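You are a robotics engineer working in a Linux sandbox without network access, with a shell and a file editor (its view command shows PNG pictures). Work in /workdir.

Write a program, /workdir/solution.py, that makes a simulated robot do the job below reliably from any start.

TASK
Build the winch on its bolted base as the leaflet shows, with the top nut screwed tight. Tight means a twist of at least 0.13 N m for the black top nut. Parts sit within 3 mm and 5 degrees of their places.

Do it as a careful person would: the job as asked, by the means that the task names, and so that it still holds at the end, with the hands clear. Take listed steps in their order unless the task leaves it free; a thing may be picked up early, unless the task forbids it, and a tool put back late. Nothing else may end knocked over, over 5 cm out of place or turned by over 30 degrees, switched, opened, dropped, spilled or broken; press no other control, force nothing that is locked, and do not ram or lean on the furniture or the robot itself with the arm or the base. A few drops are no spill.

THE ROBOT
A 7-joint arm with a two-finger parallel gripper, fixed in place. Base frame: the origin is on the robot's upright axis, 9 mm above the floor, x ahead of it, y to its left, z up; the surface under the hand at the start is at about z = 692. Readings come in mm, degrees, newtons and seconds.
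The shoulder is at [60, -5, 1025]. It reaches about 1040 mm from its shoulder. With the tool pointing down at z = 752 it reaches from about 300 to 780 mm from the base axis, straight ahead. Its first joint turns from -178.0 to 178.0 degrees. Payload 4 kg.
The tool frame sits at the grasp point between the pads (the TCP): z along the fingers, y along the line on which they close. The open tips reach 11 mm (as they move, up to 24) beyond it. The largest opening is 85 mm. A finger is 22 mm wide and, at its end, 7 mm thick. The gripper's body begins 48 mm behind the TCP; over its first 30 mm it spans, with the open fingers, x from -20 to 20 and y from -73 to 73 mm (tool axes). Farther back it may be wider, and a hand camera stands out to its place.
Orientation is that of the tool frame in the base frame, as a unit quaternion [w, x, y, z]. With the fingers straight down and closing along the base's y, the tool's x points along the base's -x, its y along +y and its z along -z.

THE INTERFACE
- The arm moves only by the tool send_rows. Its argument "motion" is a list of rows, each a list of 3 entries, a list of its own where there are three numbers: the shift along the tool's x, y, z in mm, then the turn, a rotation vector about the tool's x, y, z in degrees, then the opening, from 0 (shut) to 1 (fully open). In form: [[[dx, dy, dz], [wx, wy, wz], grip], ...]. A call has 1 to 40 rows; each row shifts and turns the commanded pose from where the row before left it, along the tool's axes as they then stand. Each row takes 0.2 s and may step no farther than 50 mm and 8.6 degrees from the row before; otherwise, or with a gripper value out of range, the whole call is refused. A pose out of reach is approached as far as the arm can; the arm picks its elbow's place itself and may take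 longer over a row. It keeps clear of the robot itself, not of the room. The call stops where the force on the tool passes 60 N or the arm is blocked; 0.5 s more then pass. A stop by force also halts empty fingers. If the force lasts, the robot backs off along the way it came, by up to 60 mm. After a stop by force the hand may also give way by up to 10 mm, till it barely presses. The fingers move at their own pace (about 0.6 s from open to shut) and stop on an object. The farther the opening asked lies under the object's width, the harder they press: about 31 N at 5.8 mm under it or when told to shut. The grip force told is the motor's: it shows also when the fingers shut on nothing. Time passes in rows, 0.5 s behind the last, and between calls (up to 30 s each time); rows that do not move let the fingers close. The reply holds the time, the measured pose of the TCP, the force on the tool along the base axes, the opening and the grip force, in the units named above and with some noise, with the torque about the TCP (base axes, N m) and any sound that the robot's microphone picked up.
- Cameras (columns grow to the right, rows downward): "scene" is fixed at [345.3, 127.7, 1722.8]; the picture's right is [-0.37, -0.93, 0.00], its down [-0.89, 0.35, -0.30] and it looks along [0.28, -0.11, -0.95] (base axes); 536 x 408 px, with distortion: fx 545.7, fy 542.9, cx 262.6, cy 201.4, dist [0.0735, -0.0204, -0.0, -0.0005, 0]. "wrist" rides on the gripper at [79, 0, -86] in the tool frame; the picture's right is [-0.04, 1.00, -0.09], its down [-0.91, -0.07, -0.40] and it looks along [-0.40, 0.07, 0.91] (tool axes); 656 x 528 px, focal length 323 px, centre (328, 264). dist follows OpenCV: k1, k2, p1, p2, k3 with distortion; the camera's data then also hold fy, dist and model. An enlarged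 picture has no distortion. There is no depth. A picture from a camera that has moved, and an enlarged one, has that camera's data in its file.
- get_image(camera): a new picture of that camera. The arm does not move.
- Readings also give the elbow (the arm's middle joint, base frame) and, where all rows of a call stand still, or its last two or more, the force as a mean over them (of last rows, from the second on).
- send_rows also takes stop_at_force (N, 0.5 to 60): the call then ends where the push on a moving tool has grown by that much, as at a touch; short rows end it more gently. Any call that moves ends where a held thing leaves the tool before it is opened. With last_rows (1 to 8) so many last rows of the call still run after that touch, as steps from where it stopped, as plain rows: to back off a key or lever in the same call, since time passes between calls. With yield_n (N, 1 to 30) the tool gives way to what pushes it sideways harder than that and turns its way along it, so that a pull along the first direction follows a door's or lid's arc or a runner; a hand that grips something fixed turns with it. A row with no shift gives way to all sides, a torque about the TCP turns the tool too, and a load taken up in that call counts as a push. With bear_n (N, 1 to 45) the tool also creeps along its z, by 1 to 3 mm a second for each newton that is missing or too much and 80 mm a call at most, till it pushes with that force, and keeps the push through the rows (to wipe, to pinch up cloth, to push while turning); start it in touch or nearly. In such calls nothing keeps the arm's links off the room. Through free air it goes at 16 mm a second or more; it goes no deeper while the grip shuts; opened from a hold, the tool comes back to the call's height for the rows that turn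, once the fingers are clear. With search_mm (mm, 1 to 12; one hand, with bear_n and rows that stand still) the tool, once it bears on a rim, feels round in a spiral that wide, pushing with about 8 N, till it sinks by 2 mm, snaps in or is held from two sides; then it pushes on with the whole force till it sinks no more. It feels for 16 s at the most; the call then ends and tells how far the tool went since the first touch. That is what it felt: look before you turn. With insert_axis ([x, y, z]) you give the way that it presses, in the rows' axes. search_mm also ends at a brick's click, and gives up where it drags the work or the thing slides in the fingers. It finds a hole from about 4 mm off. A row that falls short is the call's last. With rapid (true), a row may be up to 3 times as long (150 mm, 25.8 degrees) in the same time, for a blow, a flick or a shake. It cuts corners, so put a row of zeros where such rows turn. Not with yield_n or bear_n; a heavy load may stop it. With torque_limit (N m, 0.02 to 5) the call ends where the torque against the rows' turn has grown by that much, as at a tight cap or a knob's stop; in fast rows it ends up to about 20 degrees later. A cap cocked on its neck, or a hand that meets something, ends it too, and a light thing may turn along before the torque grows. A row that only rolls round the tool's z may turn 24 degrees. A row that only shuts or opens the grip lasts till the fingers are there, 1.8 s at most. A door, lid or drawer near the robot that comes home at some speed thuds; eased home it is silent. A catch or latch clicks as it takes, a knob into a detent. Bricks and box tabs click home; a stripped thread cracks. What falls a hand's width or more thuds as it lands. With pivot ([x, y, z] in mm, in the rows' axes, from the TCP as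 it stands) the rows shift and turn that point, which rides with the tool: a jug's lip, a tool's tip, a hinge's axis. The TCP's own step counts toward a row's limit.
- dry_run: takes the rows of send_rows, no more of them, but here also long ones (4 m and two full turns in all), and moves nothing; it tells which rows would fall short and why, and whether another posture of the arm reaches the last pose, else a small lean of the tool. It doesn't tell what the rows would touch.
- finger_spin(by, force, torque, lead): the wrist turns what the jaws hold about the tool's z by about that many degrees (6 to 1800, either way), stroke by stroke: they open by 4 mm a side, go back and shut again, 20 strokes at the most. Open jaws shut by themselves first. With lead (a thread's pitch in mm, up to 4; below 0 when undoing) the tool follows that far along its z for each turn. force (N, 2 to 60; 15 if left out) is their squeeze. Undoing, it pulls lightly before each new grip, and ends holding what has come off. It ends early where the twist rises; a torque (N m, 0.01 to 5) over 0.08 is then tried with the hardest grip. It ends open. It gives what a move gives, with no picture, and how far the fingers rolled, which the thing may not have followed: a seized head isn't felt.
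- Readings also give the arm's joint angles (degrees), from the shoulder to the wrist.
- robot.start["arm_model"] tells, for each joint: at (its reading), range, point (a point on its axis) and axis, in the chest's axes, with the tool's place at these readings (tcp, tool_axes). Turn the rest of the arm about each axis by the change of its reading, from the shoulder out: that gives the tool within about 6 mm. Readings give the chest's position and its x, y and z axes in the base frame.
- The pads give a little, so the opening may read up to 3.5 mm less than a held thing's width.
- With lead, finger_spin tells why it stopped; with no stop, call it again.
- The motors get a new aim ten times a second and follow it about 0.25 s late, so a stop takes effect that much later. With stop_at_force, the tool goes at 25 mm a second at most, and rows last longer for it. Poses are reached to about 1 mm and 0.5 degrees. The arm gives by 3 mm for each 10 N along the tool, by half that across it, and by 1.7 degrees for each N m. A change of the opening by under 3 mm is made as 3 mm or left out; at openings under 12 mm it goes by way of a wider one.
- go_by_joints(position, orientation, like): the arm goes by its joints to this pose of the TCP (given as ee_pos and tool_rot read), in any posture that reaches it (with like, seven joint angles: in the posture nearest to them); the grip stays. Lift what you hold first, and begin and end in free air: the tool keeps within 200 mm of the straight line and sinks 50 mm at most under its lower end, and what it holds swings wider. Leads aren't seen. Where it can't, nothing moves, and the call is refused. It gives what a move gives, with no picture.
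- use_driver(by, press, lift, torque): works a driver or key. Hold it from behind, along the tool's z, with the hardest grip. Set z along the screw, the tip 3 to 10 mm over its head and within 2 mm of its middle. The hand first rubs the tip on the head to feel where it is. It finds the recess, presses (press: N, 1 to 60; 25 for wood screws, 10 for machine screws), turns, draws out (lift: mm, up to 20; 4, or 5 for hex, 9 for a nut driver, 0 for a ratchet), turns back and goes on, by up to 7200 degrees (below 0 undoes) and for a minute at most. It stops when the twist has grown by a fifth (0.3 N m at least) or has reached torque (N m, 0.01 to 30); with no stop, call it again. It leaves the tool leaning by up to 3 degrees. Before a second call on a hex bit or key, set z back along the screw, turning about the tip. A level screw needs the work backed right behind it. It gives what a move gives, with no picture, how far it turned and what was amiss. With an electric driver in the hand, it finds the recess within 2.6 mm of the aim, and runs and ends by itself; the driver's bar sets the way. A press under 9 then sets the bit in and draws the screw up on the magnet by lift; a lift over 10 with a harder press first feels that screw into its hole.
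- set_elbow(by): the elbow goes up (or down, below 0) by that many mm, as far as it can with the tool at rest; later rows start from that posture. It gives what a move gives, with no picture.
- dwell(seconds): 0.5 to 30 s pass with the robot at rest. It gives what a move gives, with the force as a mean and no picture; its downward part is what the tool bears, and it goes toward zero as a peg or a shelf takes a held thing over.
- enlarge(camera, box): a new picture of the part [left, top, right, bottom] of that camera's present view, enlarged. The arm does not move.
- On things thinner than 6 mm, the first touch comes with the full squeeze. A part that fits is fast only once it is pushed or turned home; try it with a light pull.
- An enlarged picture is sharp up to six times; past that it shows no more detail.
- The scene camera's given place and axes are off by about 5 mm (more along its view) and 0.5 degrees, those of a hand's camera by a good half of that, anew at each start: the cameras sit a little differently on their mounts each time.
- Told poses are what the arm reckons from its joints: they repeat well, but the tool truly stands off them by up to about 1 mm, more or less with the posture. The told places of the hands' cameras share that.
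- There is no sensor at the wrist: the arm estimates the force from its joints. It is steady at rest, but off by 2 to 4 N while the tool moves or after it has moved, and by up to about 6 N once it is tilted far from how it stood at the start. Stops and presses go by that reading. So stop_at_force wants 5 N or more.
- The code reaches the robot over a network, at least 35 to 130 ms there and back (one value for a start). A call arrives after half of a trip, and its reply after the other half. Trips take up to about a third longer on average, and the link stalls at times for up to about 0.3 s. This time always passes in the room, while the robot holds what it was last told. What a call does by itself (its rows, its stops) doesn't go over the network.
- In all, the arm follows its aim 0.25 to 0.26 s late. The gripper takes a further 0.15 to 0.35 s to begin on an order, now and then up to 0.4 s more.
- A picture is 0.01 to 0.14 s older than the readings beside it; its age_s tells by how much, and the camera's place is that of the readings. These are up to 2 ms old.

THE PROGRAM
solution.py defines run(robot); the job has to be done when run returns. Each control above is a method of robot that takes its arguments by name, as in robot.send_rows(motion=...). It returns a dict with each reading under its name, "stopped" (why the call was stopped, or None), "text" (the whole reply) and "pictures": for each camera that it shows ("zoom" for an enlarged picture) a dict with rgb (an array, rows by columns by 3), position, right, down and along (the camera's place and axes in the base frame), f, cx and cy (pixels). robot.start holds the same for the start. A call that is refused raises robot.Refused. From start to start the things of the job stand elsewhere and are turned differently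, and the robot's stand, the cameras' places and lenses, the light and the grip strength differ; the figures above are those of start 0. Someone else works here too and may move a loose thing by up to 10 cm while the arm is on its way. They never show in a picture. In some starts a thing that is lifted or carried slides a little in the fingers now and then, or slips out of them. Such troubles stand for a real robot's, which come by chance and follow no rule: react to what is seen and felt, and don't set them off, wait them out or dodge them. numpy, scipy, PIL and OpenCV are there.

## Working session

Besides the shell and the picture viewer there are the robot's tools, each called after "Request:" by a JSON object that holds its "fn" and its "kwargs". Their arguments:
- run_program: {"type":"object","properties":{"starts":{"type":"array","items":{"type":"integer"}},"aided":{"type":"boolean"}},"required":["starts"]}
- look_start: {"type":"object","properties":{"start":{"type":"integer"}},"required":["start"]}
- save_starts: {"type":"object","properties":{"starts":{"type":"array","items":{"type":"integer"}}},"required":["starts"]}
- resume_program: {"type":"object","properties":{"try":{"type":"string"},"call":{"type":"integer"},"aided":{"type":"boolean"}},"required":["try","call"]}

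Start 0 reads:
t: 0.0
ee_pos: [498.0, -216.2, 992.5]
tool_rot: [0.0, 0.0, 1.0, 0.0]
contact_force: [0.0, 0.0, 0.0]
moment: [0.0, 0.0, 0.0]
finger_gap: 85.1
finger_force: 0.1
joint angles: [-4.8, 29.0, 34.8, 82.3, -16.8, 74.0, -139.1]
elbow: [266.0, -24.1, 1390.9]
chest position: [-0.1, 0.1, 1024.8]
chest axes: [[1.0, 0.0, 0.0], [0.0, 1.0, 0.0], [0.0, 0.0, 1.0]]
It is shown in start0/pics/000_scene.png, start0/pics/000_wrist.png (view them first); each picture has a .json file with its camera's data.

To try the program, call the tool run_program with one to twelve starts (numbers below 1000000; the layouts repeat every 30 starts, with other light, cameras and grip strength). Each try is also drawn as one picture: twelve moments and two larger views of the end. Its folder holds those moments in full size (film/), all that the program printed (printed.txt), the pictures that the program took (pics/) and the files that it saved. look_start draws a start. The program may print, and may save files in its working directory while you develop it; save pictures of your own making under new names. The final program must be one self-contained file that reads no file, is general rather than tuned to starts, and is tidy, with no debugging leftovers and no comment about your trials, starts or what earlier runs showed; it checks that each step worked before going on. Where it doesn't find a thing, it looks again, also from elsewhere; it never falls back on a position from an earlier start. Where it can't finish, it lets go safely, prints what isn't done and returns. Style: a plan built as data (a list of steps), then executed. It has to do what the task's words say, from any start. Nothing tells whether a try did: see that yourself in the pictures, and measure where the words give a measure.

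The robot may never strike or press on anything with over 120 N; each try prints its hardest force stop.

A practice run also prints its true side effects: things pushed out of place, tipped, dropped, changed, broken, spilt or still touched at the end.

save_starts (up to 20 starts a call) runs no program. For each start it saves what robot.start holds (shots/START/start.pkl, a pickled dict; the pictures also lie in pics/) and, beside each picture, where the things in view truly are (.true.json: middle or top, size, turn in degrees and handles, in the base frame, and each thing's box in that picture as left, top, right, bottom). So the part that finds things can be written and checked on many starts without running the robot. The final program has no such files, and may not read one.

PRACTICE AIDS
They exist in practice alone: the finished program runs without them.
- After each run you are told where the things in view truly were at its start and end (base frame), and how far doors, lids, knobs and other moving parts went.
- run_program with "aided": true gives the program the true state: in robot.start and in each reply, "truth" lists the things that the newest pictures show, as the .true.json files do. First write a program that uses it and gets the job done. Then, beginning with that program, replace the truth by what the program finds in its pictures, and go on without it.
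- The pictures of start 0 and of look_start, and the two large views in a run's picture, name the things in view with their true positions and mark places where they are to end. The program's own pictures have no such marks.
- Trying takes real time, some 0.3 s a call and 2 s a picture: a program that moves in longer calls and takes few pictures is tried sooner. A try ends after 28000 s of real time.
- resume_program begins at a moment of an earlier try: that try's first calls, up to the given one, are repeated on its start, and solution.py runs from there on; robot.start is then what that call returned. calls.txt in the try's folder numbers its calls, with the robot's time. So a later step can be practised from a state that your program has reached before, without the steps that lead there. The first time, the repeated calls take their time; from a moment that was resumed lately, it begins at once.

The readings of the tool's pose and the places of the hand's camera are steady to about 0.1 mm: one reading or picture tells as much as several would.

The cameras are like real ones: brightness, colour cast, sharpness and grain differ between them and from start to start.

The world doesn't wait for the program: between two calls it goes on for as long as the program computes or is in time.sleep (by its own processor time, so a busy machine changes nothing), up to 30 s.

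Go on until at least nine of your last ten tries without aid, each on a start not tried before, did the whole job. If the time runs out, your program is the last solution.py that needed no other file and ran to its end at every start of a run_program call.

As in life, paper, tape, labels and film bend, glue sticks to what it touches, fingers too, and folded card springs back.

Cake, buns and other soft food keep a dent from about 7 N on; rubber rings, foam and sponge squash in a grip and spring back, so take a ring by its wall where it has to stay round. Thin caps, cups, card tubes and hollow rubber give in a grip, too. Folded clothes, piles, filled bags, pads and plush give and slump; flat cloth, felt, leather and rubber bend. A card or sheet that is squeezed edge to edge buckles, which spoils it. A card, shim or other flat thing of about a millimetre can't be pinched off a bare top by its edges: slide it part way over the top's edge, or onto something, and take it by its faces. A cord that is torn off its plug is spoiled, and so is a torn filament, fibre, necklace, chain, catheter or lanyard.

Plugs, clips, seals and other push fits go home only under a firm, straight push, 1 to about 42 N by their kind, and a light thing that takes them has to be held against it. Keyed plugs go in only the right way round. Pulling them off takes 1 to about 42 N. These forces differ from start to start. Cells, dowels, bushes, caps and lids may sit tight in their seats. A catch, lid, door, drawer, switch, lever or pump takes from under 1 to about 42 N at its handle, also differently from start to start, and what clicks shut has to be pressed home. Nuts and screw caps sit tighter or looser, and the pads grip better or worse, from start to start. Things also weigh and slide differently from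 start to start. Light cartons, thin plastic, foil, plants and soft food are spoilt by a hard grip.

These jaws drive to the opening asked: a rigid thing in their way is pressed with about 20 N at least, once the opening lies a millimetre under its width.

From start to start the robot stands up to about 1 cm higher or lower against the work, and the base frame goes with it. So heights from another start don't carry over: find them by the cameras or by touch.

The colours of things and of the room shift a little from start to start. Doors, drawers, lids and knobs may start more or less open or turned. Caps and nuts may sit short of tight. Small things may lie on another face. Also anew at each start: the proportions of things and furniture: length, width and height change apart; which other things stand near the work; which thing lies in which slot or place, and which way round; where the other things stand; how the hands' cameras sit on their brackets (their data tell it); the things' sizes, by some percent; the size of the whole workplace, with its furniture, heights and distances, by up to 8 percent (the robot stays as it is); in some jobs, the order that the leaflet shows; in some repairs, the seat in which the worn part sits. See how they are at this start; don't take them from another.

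View /workdir/start0/pics/000_scene.png

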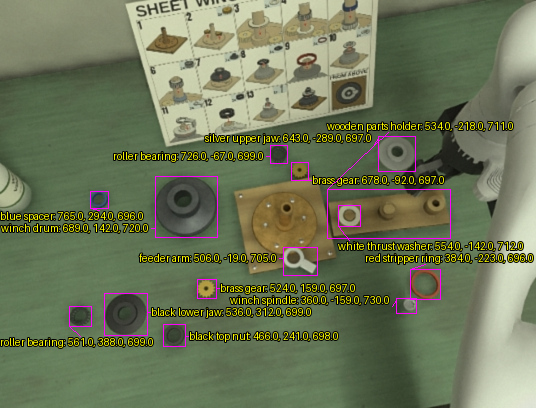

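View /workdir/start0/pics/000_wrist.png

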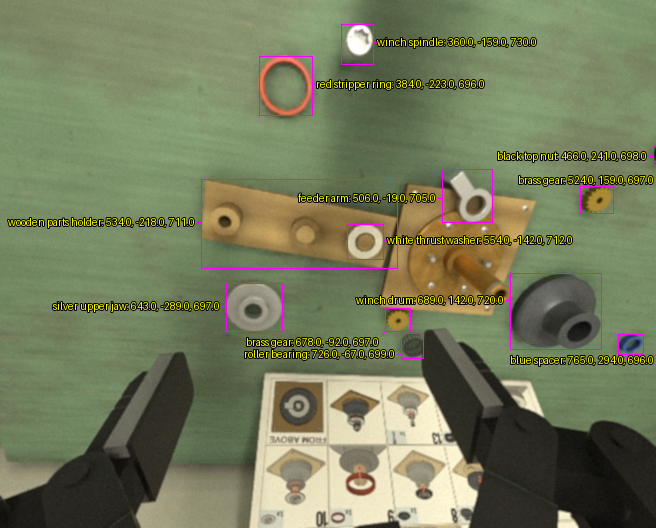

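```bash
cd /workdir; ls -laR . | head -50; cat start0/pics/*.json; nproc; free -g; python3 -c "import cv2, scipy, numpy, sys; print(cv2.__version__, scipy.__version__, numpy.__version__, sys.version)"; pip list 2>/dev/null
```

```text
.:
total 16
drwxr-xr-x  4 agent agent 4096 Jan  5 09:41 .
drwxr-xr-x 22 root  root  4096 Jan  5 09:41 ..
drwxr-xr-x  2 agent agent 4096 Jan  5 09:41 pics
drwxr-xr-x  3 agent agent 4096 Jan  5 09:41 start0

./pics:
total 8
drwxr-xr-x 2 agent agent 4096 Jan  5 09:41 .
drwxr-xr-x 4 agent agent 4096 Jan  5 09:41 ..

./start0:
total 12
drwxr-xr-x 3 agent agent 4096 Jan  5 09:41 .
drwxr-xr-x 4 agent agent 4096 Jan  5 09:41 ..
drwxr-xr-x 2 agent agent 4096 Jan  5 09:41 pics

./start0/pics:
total 788
drwxr-xr-x 2 agent agent   4096 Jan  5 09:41 .
drwxr-xr-x 3 agent agent   4096 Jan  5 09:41 ..
-rw-r--r-- 1 agent agent    272 Jan  1  1970 000_scene.json
-rw-r--r-- 1 agent agent 302906 Jan  1  1970 000_scene.png
-rw-r--r-- 1 agent agent    197 Jan  1  1970 000_wrist.json
-rw-r--r-- 1 agent agent 484973 Jan  1  1970 000_wrist.png
{"position": [345.3, 127.7, 1722.8], "right": [-0.3668, -0.9303, 0.0], "down": [-0.8876, 0.35, -0.2993], "along": [0.2785, -0.1098, -0.9541], "f": 545.7, "cx": 262.6, "cy": 201.4, "fy": 542.9, "dist": [0.0735, -0.0204, -0.0, -0.0005, 0], "model": "radial", "age_s": 0.016}{"position": [418.6, -216.4, 1079.0], "right": [0.0371, 0.9952, 0.0909], "down": [0.9145, -0.0704, 0.3984], "along": [0.4029, 0.0684, -0.9127], "f": 322.9, "cx": 328.0, "cy": 264.0, "age_s": 0.017}2
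               total        used        free      shared  buff/cache   available
Mem:               3           0           3           0           0           3
Swap:              0           0           0
4.12.0 1.16.1 2.3.5 3.13.15 (main, Aug  5 2026, 12:25:43) [GCC 15.3.0]
```

```bash
cd /workdir; cat > solution.py <<'EOF'
import numpy as np, pickle
def run(robot):
    s = robot.start
    print({k:(v if k!='pictures' else None) for k,v in s.items()})
    print(dir(robot))
    for box in ([120,0,390,150],[125,0,215,70],[200,0,290,70],[290,0,380,70],[135,50,225,120],[210,40,300,110],[290,30,380,100],[140,85,230,155],[215,70,305,140],[295,55,385,125]):
        r = robot.enlarge(camera='scene', box=box)
        print(r['text'])
    for box in ([230,170,350,280],[320,170,460,260],[140,160,230,250],[60,280,200,360],[380,250,460,330],[360,120,440,190],[255,135,325,190]):
        r = robot.enlarge(camera='scene', box=box)
    print({k:(v if k!='pictures' else {a:{c:(d if c!='rgb' else d.shape) for c,d in b.items()} for a,b in v.items()}) for k,v in r.items()})
EOF
```

```text
(no output)
```

Request:
{"fn": "run_program", "kwargs": {"starts": [0], "aided": true}}

```text
start 0: the program ran to its end; ended at 2 s after 17 calls; force stops 0; side effects: none; picture: runs/001_start0/film.png
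truly, at the start (base frame, mm): brass gear middle [678.0, -92.0, 697.0], turned -173.0 degrees; brass gear middle [524.0, 159.0, 697.0], turned -1.0 degrees; white thrust washer middle [554.0, -142.0, 712.0], turned -91.0 degrees; roller bearing middle [726.0, -67.0, 699.0], turned 82.0 degrees; roller bearing middle [561.0, 388.0, 699.0], turned 167.0 degrees; blue spacer middle [765.0, 294.0, 696.0], turned -45.0 degrees; winch drum middle [689.0, 142.0, 720.0], turned 3.0 degrees; black lower jaw middle [536.0, 312.0, 699.0], turned 111.0 degrees; red stripper ring middle [384.0, -223.0, 696.0], turned 85.0 degrees; silver upper jaw middle [643.0, -289.0, 697.0], turned 12.0 degrees; feeder arm middle [506.0, -19.0, 705.0], turned -142.0 degrees; winch spindle middle [360.0, -159.0, 730.0], turned -106.0 degrees; black top nut middle [466.0, 241.0, 698.0], turned -80.0 degrees; wooden parts holder middle [534.0, -218.0, 711.0], turned -105.0 degrees
truly, at the end (base frame, mm): brass gear middle [678.0, -92.0, 697.0], turned -173.0 degrees; brass gear middle [524.0, 159.0, 697.0], turned -1.0 degrees; white thrust washer middle [554.0, -142.0, 712.0], turned -91.0 degrees; roller bearing middle [726.0, -67.0, 699.0], turned 82.0 degrees; roller bearing middle [561.0, 388.0, 699.0], turned 167.0 degrees; blue spacer middle [765.0, 294.0, 696.0], turned -45.0 degrees; winch drum middle [689.0, 142.0, 720.0], turned 3.0 degrees; black lower jaw middle [536.0, 312.0, 699.0], turned 111.0 degrees; red stripper ring middle [384.0, -223.0, 696.0], turned 85.0 degrees; silver upper jaw middle [643.0, -289.0, 697.0], turned 12.0 degrees; feeder arm middle [506.0, -19.0, 705.0], turned -142.0 degrees; winch spindle middle [360.0, -159.0, 730.0], turned -106.0 degrees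; black top nut middle [466.0, 241.0, 698.0], turned -80.0 degrees; wooden parts holder middle [534.0, -218.0, 711.0], turned -105.0 degrees
 cx and cy of its own
5.84 times; it has an f, cx and cy of its own
{'stopped': None, 'text': '7.40 times; it has an f, cx and cy of its own', '7.40 times; it has an f, cx and cy of its own': '', 'truth': [{'name': 'brass gear', 'centre': [678.0, -92.0, 697.0], 'size': [33.0, 32.0, 11.0], 'yaw': -173.0, 'tilt': 0, 'foot_top_z': [692.0, 703.0]}, {'name': 'brass gear', 'centre': [524.0, 159.0, 697.0], 'size': [33.0, 32.0, 11.0], 'yaw': -1.0, 'tilt': 0, 'foot_top_z': [692.0, 703.0]}, {'name': 'white thrust washer', 'centre': [554.0, -142.0, 712.0], 'size': [43.0, 43.0, 4.0], 'yaw': -91.0, 'tilt': 0, 'foot_top_z': [710.0, 714.0]}, {'name': 'roller bearing', 'centre': [726.0, -67.0, 699.0], 'size': [33.0, 33.0, 15.0], 'yaw': 82.0, 'tilt': 0, 'foot_top_z': [692.0, 707.0]}, {'name': 'roller bearing', 'centre': [561.0, 388.0, 699.0], 'size': [33.0, 33.0, 15.0], 'yaw': 167.0, 'tilt': 0, 'foot_top_z': [692.0, 707.0]}, {'name': 'blue spacer', 'centre': [765.0, 294.0, 696.0], 'size': [32.0, 32.0, 9.0], 'yaw': -45.0, 'tilt': 0, 'foot_top_z': [692.0, 701.0]}, {'name': 'winch drum', 'centre': [689.0, 142.0, 720.0], 'size': [120.0, 120.0, 56.0], 'yaw': 3.0, 'tilt': 0, 'foot_top_z': [692.0, 748.0]}, {'name': 'black lower jaw', 'centre': [536.0, 312.0, 699.0], 'size': [75.0, 75.0, 14.0], 'yaw': 111.0, 'tilt': 0, 'foot_top_z': [692.0, 705.0]}, {'name': 'red stripper ring', 'centre': [384.0, -223.0, 696.0], 'size': [53.0, 53.0, 8.0], 'yaw': 85.0, 'tilt': 0, 'foot_top_z': [692.0, 700.0]}, {'name': 'silver upper jaw', 'centre': [643.0, -289.0, 697.0], 'size': [75.0, 75.0, 11.0], 'yaw': 12.0, 'tilt': 0, 'foot_top_z': [692.0, 703.0]}, {'name': 'feeder arm',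 'centre': [506.0, -19.0, 705.0], 'size': [65.0, 39.0, 26.0], 'yaw': -142.0, 'tilt': 0, 'foot_top_z': [692.0, 718.0]}, {'name': 'winch spindle', 'centre': [360.0, -159.0, 730.0], 'size': [22.0, 22.0, 77.0], 'yaw': -106.0, 'tilt': 0, 'foot_top_z': [692.0, 769.0]}, {'name': 'black top nut', 'centre': [466.0, 241.0, 698.0], 'size': [37.0, 37.0, 12.0], 'yaw': -80.0, 'tilt': 0, 'foot_top_z': [692.0, 704.0]}, {'name': 'wooden parts holder', 'centre': [534.0, -218.0, 711.0], 'size': [226.0, 69.0, 39.0], 'yaw': -105.0, 'tilt': 0, 'foot_top_z': [692.0, 731.0]}], 'pictures': {'zoom': {'position': array([ 345.3,  127.7, 1722.8]), 'right': array([-0.3668, -0.9303,  0.    ]), 'down': array([-0.8876,  0.35  , -0.2993]), 'along': array([ 0.2785, -0.1098, -0.9541]), 'f': 4037.9, 'cx': 65.2, 'cy': 493.1, 'age_s': 0.018, 'rgb': (408, 536, 3)}}}
```

Request:
{"fn": "save_starts", "kwargs": {"starts": [0,1,2,3,4,5,6,7,8,9,10,11]}}

```text
shots/0: start.pkl, pics/000_scene.true.json, pics/000_wrist.true.json
shots/1: start.pkl, pics/000_scene.true.json, pics/000_wrist.true.json
shots/2: start.pkl, pics/000_scene.true.json, pics/000_wrist.true.json
shots/3: start.pkl, pics/000_scene.true.json, pics/000_wrist.true.json
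shots/4: start.pkl, pics/000_scene.true.json, pics/000_wrist.true.json
shots/5: start.pkl, pics/000_scene.true.json, pics/000_wrist.true.json
shots/6: start.pkl, pics/000_scene.true.json, pics/000_wrist.true.json
shots/7: start.pkl, pics/000_scene.true.json, pics/000_wrist.true.json
shots/8: start.pkl, pics/000_scene.true.json, pics/000_wrist.true.json
shots/9: start.pkl, pics/000_scene.true.json, pics/000_wrist.true.json
shots/10: start.pkl, pics/000_scene.true.json, pics/000_wrist.true.json
shots/11: start.pkl, pics/000_scene.true.json, pics/000_wrist.true.json
```

```bash
cd /workdir; ls -R runs/001_start0; head -c 6000 runs/001_start0/printed.txt; cat runs/001_start0/calls.txt; cat shots/0/pics/000_scene.true.json
```

```text
runs/001_start0:
calls.txt
film
film.png
pics
printed.txt
solution.py

runs/001_start0/film:
00_0s.png
01_0s.png
02_0s.png
03_0s.png
04_0s.png
05_0s.png
06_2s.png
07_2s.png
08_2s.png
09_2s.png
10_2s.png
11_2s.png

runs/001_start0/pics:
000_scene.json
000_scene.png
000_wrist.json
000_wrist.png
001_zoom.json
001_zoom.png
002_zoom.json
002_zoom.png
003_zoom.json
003_zoom.png
004_zoom.json
004_zoom.png
005_zoom.json
005_zoom.png
006_zoom.json
006_zoom.png
007_zoom.json
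007_zoom.png
008_zoom.json
008_zoom.png
009_zoom.json
009_zoom.png
010_zoom.json
010_zoom.png
011_zoom.json
011_zoom.png
012_zoom.json
012_zoom.png
013_zoom.json
013_zoom.png
014_zoom.json
014_zoom.png
015_zoom.json
015_zoom.png
016_zoom.json
016_zoom.png
017_zoom.json
017_zoom.png
{'stopped': None, 'text': 't: 0.0\nee_pos: [498.0, -216.2, 992.5]\ntool_rot: [0.0, 0.0, 1.0, 0.0]\ncontact_force: [0.0, 0.0, 0.0]\nmoment: [0.0, 0.0, 0.0]\nfinger_gap: 85.1\nfinger_force: 0.1\njoint angles: [-4.8, 29.0, 34.8, 82.3, -16.8, 74.0, -139.1]\nelbow: [266.0, -24.1, 1390.9]\nchest position: [-0.1, 0.1, 1024.8]\nchest axes: [[1.0, 0.0, 0.0], [0.0, 1.0, 0.0], [0.0, 0.0, 1.0]]', 't': 0.0, 'ee_pos': [498.0, -216.2, 992.5], 'tool_rot': [0.0, 0.0, 1.0, 0.0], 'contact_force': [0.0, 0.0, 0.0], 'moment': [0.0, 0.0, 0.0], 'finger_gap': 85.1, 'finger_force': 0.1, 'joint angles': [-4.8, 29.0, 34.8, 82.3, -16.8, 74.0, -139.1], 'elbow': [266.0, -24.1, 1390.9], 'chest position': [-0.1, 0.1, 1024.8], 'chest axes': [[1.0, 0.0, 0.0], [0.0, 1.0, 0.0], [0.0, 0.0, 1.0]], 'truth': [{'name': 'brass gear', 'centre': [678.0, -92.0, 697.0], 'size': [33.0, 32.0, 11.0], 'yaw': -173.0, 'tilt': 0, 'foot_top_z': [692.0, 703.0]}, {'name': 'brass gear', 'centre': [524.0, 159.0, 697.0], 'size': [33.0, 32.0, 11.0], 'yaw': -1.0, 'tilt': 0, 'foot_top_z': [692.0, 703.0]}, {'name': 'white thrust washer', 'centre': [554.0, -142.0, 712.0], 'size': [43.0, 43.0, 4.0], 'yaw': -91.0, 'tilt': 0, 'foot_top_z': [710.0, 714.0]}, {'name': 'roller bearing', 'centre': [726.0, -67.0, 699.0], 'size': [33.0, 33.0, 15.0], 'yaw': 82.0, 'tilt': 0, 'foot_top_z': [692.0, 707.0]}, {'name': 'roller bearing', 'centre': [561.0, 388.0, 699.0], 'size': [33.0, 33.0, 15.0], 'yaw': 167.0, 'tilt': 0, 'foot_top_z': [692.0, 707.0]}, {'name': 'blue spacer',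 'centre': [765.0, 294.0, 696.0], 'size': [32.0, 32.0, 9.0], 'yaw': -45.0, 'tilt': 0, 'foot_top_z': [692.0, 701.0]}, {'name': 'winch drum', 'centre': [689.0, 142.0, 720.0], 'size': [120.0, 120.0, 56.0], 'yaw': 3.0, 'tilt': 0, 'foot_top_z': [692.0, 748.0]}, {'name': 'black lower jaw', 'centre': [536.0, 312.0, 699.0], 'size': [75.0, 75.0, 14.0], 'yaw': 111.0, 'tilt': 0, 'foot_top_z': [692.0, 705.0]}, {'name': 'red stripper ring', 'centre': [384.0, -223.0, 696.0], 'size': [53.0, 53.0, 8.0], 'yaw': 85.0, 'tilt': 0, 'foot_top_z': [692.0, 700.0]}, {'name': 'silver upper jaw', 'centre': [643.0, -289.0, 697.0], 'size': [75.0, 75.0, 11.0], 'yaw': 12.0, 'tilt': 0, 'foot_top_z': [692.0, 703.0]}, {'name': 'feeder arm', 'centre': [506.0, -19.0, 705.0], 'size': [65.0, 39.0, 26.0], 'yaw': -142.0, 'tilt': 0, 'foot_top_z': [692.0, 718.0]}, {'name': 'winch spindle', 'centre': [360.0, -159.0, 730.0], 'size': [22.0, 22.0, 77.0], 'yaw': -106.0, 'tilt': 0, 'foot_top_z': [692.0, 769.0]}, {'name': 'black top nut', 'centre': [466.0, 241.0, 698.0], 'size': [37.0, 37.0, 12.0], 'yaw': -80.0, 'tilt': 0, 'foot_top_z': [692.0, 704.0]}, {'name': 'wooden parts holder', 'centre': [534.0, -218.0, 711.0], 'size': [226.0, 69.0, 39.0], 'yaw': -105.0, 'tilt': 0, 'foot_top_z': [692.0, 731.0]}], 'pictures': None, 'arm_model': {'at': [-4.82, 29.01, 34.81, 82.25, -16.75, 73.99, -139.14], 'range': [[-175.0, 175.0], [-126.0, 126.0], [-175.0, 175.0], [2.0, 145.0], [-175.0, 175.0], [-117.0, 117.0], [-175.0, 175.0]], 'point': [[60.0, 0.0, -128.4], [59.5, -5.4, 0.0], [160.7, -20.3, 184.0], [266.0, -23.9, 366.2], [421.0, -150.0, 306.7], [498.1, -216.5, 277.4], [498.1, -216.3, 110.0]], 'axis': [[0.0, 0.0, 1.0], [0.084, 0.9965, 0.0], [-0.4833, 0.0407, -0.8745], [0.5665, 0.7762, -0.2769], [-0.7265, 0.6289, 0.2767], [0.6545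, 0.756, 0.0001], [0.0007, -0.0007, 1.0]], 'slides': [False, False, False, False, False, False, False], 'tcp': [498.0, -216.2, -32.1], 'tool_axes': [[-1.0, 0.0004, 0.0007], [0.0004, 1.0, 0.0007], [-0.0007, 0.0007, -1.0]]}}
['Refused', '__class__', '__copy__', '__deepcopy__', '__delattr__', '__dict__', '__dir__', '__doc__', '__eq__', '__firstlineno__', '__format__', '__ge__', '__getattr__', '__getattribute__', '__getstate__', '__gt__', '__hash__', '__init__', '__init_subclass__', '__le__', '__lt__', '__module__', '__ne__', '__new__', '__reduce__', '__reduce_ex__', '__repr__', '__setattr__', '__sizeof__', '__static_attributes__', '__str__', '__subclasshook__', '__weakref__', '_answer', '_n', 'start']
2.00 times; it has an f, cx and cy of its own
5.88 times; it has an f, cx and cy of its own
5.91 times; it has an f, cx and cy of its own
5.89 times; it has an f, cx and cy of its own
5.84 times; it has an f, cx and cy of its own
5.86 times; it has an f, cx and cy of its own
5.86 times; it has an f, cx and cy of its own
5.82 times; it has an f, cx and cy of its own
5.84 times; it has an f, cx and cy of its own
5.84 times; it has an f, cx and cy of its own
{'stopped': None, 'text': '7.40 times; it has an f, cx and cy of its own', '7.40 times; it has an f, cx and cy of its own': '', 'truth': [{'name': 'brass gear', 'centre': [678.0, -92.0, 697.0], 'size': [33.0, 32.0, 11.0], 'yaw': -173.0, 'tilt': 0, 'foot_top_z': [692.0, 703.0]}, {'name': 'brass gear', 'centre': [524.0, 159.0, 697.0], 'size': [33.0, 32.0, 11.0], 'yaw': -1.0, 'tilt': 0, 'foot_top_z': [692.0, 703.0]}, {'name': 'white thrust washer', 'centre': [554.0, -142.0, 712.0], 'size': [43.0, 43.0, 4.0], 'yaw': -91.0, 'tilt': 0, 'foot_top_z': [710.0, 714.0]}, {'name': 'roller bearing', 'centre': [726.0, -67.0, 699.0], 'size':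 [33.0, 33.0, 15.0], 'yaw': 82.0, 'tilt': 0, 'foot_top_z': [692.0, 707.0]}, {'name': 'roller bearing', 'centre': [561.0, 388.0, 699.0], 'size': [33.0, 33.0, 15.0], 'yaw': 167.0, 'tilt': 0, 'foot_top_z': [692.0, 707.0]}, {'name': 'blue spacer', 'centre': [765.0, 294.0, 696.0], 'size': [32.0, 32.0, 9.0], 'yaw': -45.0, 'tilt': 0, 'foot_top_z': [692.0, 701.0]}, {'name': 'winch drum', 'centre': [689.0, 142.0, 720.0], 'size': [120.0, 120.0, 56.0], 'yaw': 3.0, 'tilt': 0, 'foot_top_z': [692.0, 748.0]}, {'name': 'black lower jaw', 'centre': [536.0, 312.0, 699.0], 'size': [75.0, 75.0, 14.0], 'yaw': 111.0, 'tilt': 0, 'foot_top_z': [692.0, 705.0]}, {'name': 'red stripper ring', 'centre': [384.0, -223.0, 696.0], 'size': [53.0, 53.0, 8.0], 'yaw': 85.0, 'tilt': 0, 'foot_top_z': [692.0, 700.0]}, {'name': 'silver upper jaw', 'centre': [643.0, -289.0, 697.0], 'size': [75.0, 75.0, 11.1 0.1 s enlarge
2 0.2 s enlarge
3 0.3 s enlarge
4 0.4 s enlarge
5 0.5 s enlarge
6 0.6 s enlarge
7 0.7 s enlarge
8 0.8 s enlarge
9 0.9 s enlarge
10 1.0 s enlarge
11 1.1 s enlarge
12 1.2 s enlarge
13 1.3 s enlarge
14 1.4 s enlarge
15 1.5 s enlarge
16 1.6 s enlarge
17 1.7 s enlarge
{"time_s": 0.0, "things": [{"name": "brass gear", "centre": [678.0, -92.0, 697.0], "size": [33.0, 32.0, 11.0], "yaw": -173.0, "tilt": 0, "foot_top_z": [692.0, 703.0], "box": [291, 162, 308, 180]}, {"name": "brass gear", "centre": [524.0, 159.0, 697.0], "size": [33.0, 32.0, 11.0], "yaw": -1.0, "tilt": 0, "foot_top_z": [692.0, 703.0], "box": [197, 279, 216, 298]}, {"name": "white thrust washer", "centre": [554.0, -142.0, 712.0], "size": [43.0, 43.0, 4.0], "yaw": -91.0, "tilt": 0, "foot_top_z": [710.0, 714.0], "box": [338, 205, 360, 226]}, {"name": "roller bearing", "centre": [726.0, -67.0, 699.0], "size": [33.0, 33.0, 15.0], "yaw": 82.0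, "tilt": 0, "foot_top_z": [692.0, 707.0], "box": [270, 145, 287, 163]}, {"name": "roller bearing", "centre": [561.0, 388.0, 699.0], "size": [33.0, 33.0, 15.0], "yaw": 167.0, "tilt": 0, "foot_top_z": [692.0, 707.0], "box": [69, 306, 91, 326]}, {"name": "blue spacer", "centre": [765.0, 294.0, 696.0], "size": [32.0, 32.0, 9.0], "yaw": -45.0, "tilt": 0, "foot_top_z": [692.0, 701.0], "box": [90, 191, 108, 208]}, {"name": "winch drum", "centre": [689.0, 142.0, 720.0], "size": [120.0, 120.0, 56.0], "yaw": 3.0, "tilt": 0, "foot_top_z": [692.0, 748.0], "box": [155, 176, 217, 237]}, {"name": "black lower jaw", "centre": [536.0, 312.0, 699.0], "size": [75.0, 75.0, 14.0], "yaw": 111.0, "tilt": 0, "foot_top_z": [692.0, 705.0], "box": [104, 293, 147, 335]}, {"name": "red stripper ring", "centre": [384.0, -223.0, 696.0], "size": [53.0, 53.0, 8.0], "yaw": 85.0, "tilt": 0, "foot_top_z": [692.0, 700.0], "box": [410, 269, 440, 299]}, {"name": "silver upper jaw", "centre": [643.0, -289.0, 697.0], "size": [75.0, 75.0, 11.0], "yaw": 12.0, "tilt": 0, "foot_top_z": [692.0, 703.0], "box": [378, 136, 415, 171]}, {"name": "feeder arm", "centre": [506.0, -19.0, 705.0], "size": [65.0, 39.0, 26.0], "yaw": -142.0, "tilt": 0, "foot_top_z": [692.0, 718.0], "box": [283, 247, 317, 275]}, {"name": "winch spindle", "centre": [360.0, -159.0, 730.0], "size": [22.0, 22.0, 77.0], "yaw": -106.0, "tilt": 0, "foot_top_z": [692.0, 769.0], "box": [396, 298, 416, 313]}, {"name": "black top nut", "centre": [466.0, 241.0, 698.0], "size": [37.0, 37.0, 12.0], "yaw": -80.0, "tilt": 0, "foot_top_z": [692.0, 704.0], "box": [163, 324, 185, 346]}, {"name": "wooden parts holder", "centre": [534.0, -218.0, 711.0], "size": [226.0, 69.0, 39.0], "yaw": -105.0, "tilt": 0, "foot_top_z": [692.0, 731.0], "box": [327, 189, 450, 238]}]}
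```

View /workdir/runs/001_start0/film.png

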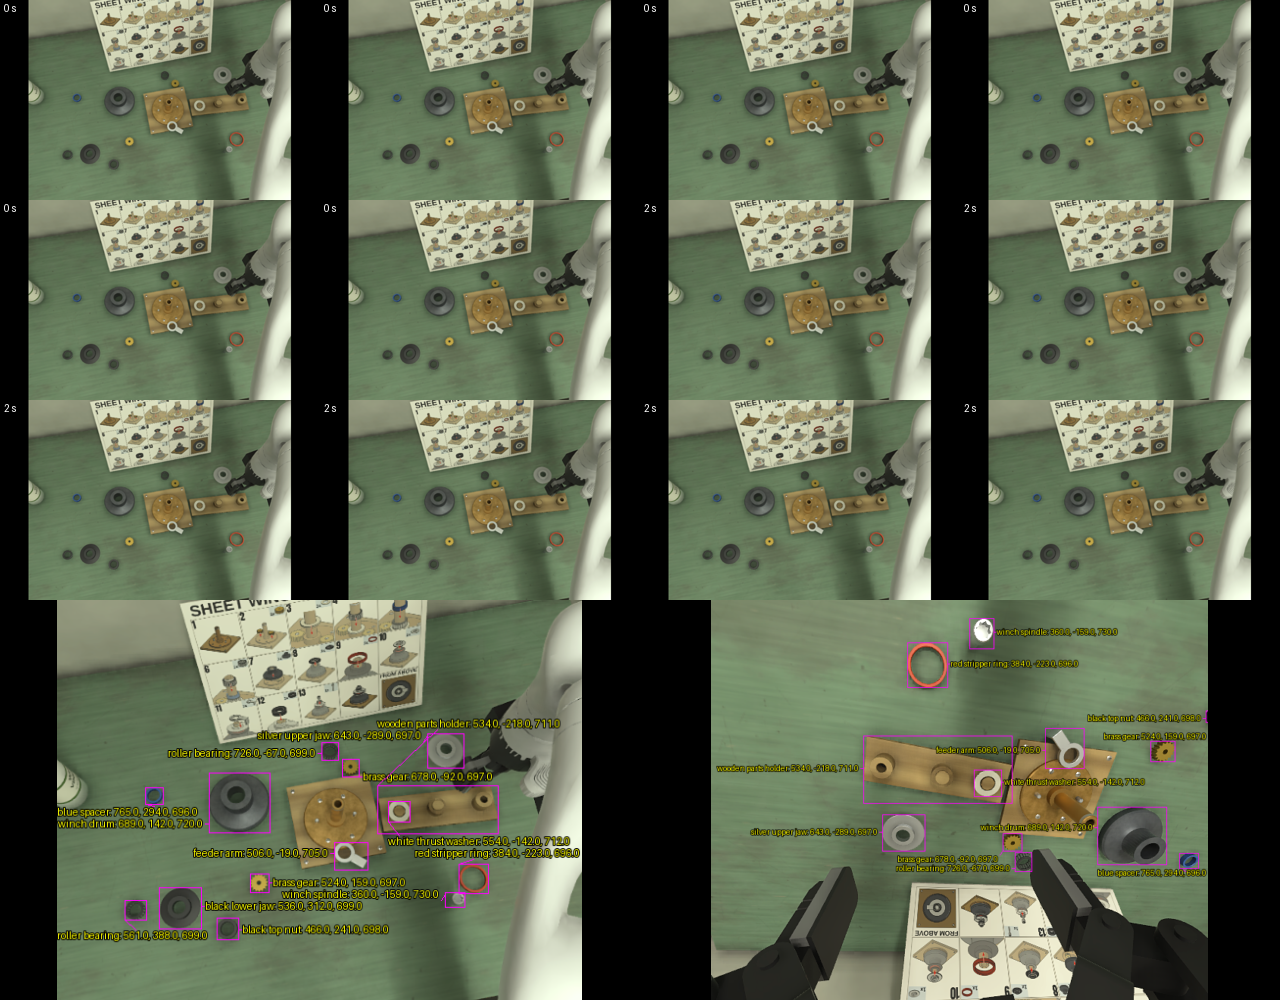

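```bash
cd /workdir; mkdir -p tools tmp; cat > tools/mont.py <<'EOF'
import sys, cv2, numpy as np
def mont(files, out, cols=3, scale=1.0, label=True):
    ims=[]
    for f in files:
        im=cv2.imread(f) if isinstance(f,str) else f
        if scale!=1: im=cv2.resize(im,None,fx=scale,fy=scale,interpolation=cv2.INTER_AREA if scale<1 else cv2.INTER_CUBIC)
        im=im.copy()
        if label and isinstance(f,str): cv2.putText(im,'/'.join(f.split('/')[-3::2])[:-4],(3,12),0,0.4,(0,255,255),1)
        ims.append(im)
    h=max(i.shape[0] for i in ims); w=max(i.shape[1] for i in ims)
    rows=(len(ims)+cols-1)//cols
    M=np.zeros((rows*h,cols*w,3),np.uint8)
    for k,i in enumerate(ims):
        r,c=divmod(k,cols); M[r*h:r*h+i.shape[0],c*w:c*w+i.shape[1]]=i
    cv2.imwrite(out,M)
if __name__=='__main__':
    mont(sys.argv[4:],sys.argv[1],int(sys.argv[2]),float(sys.argv[3]))
EOF
python3 tools/mont.py tmp/a.png 3 1 runs/001_start0/pics/00[2-9]_zoom.png runs/001_start0/pics/010_zoom.png
python3 tools/mont.py tmp/b.png 3 1 runs/001_start0/pics/01[1-7]_zoom.png runs/001_start0/pics/001_zoom.png
python3 tools/mont.py tmp/c.png 3 1 shots/{0..11}/pics/000_scene.png
```

```text
(no output)
```

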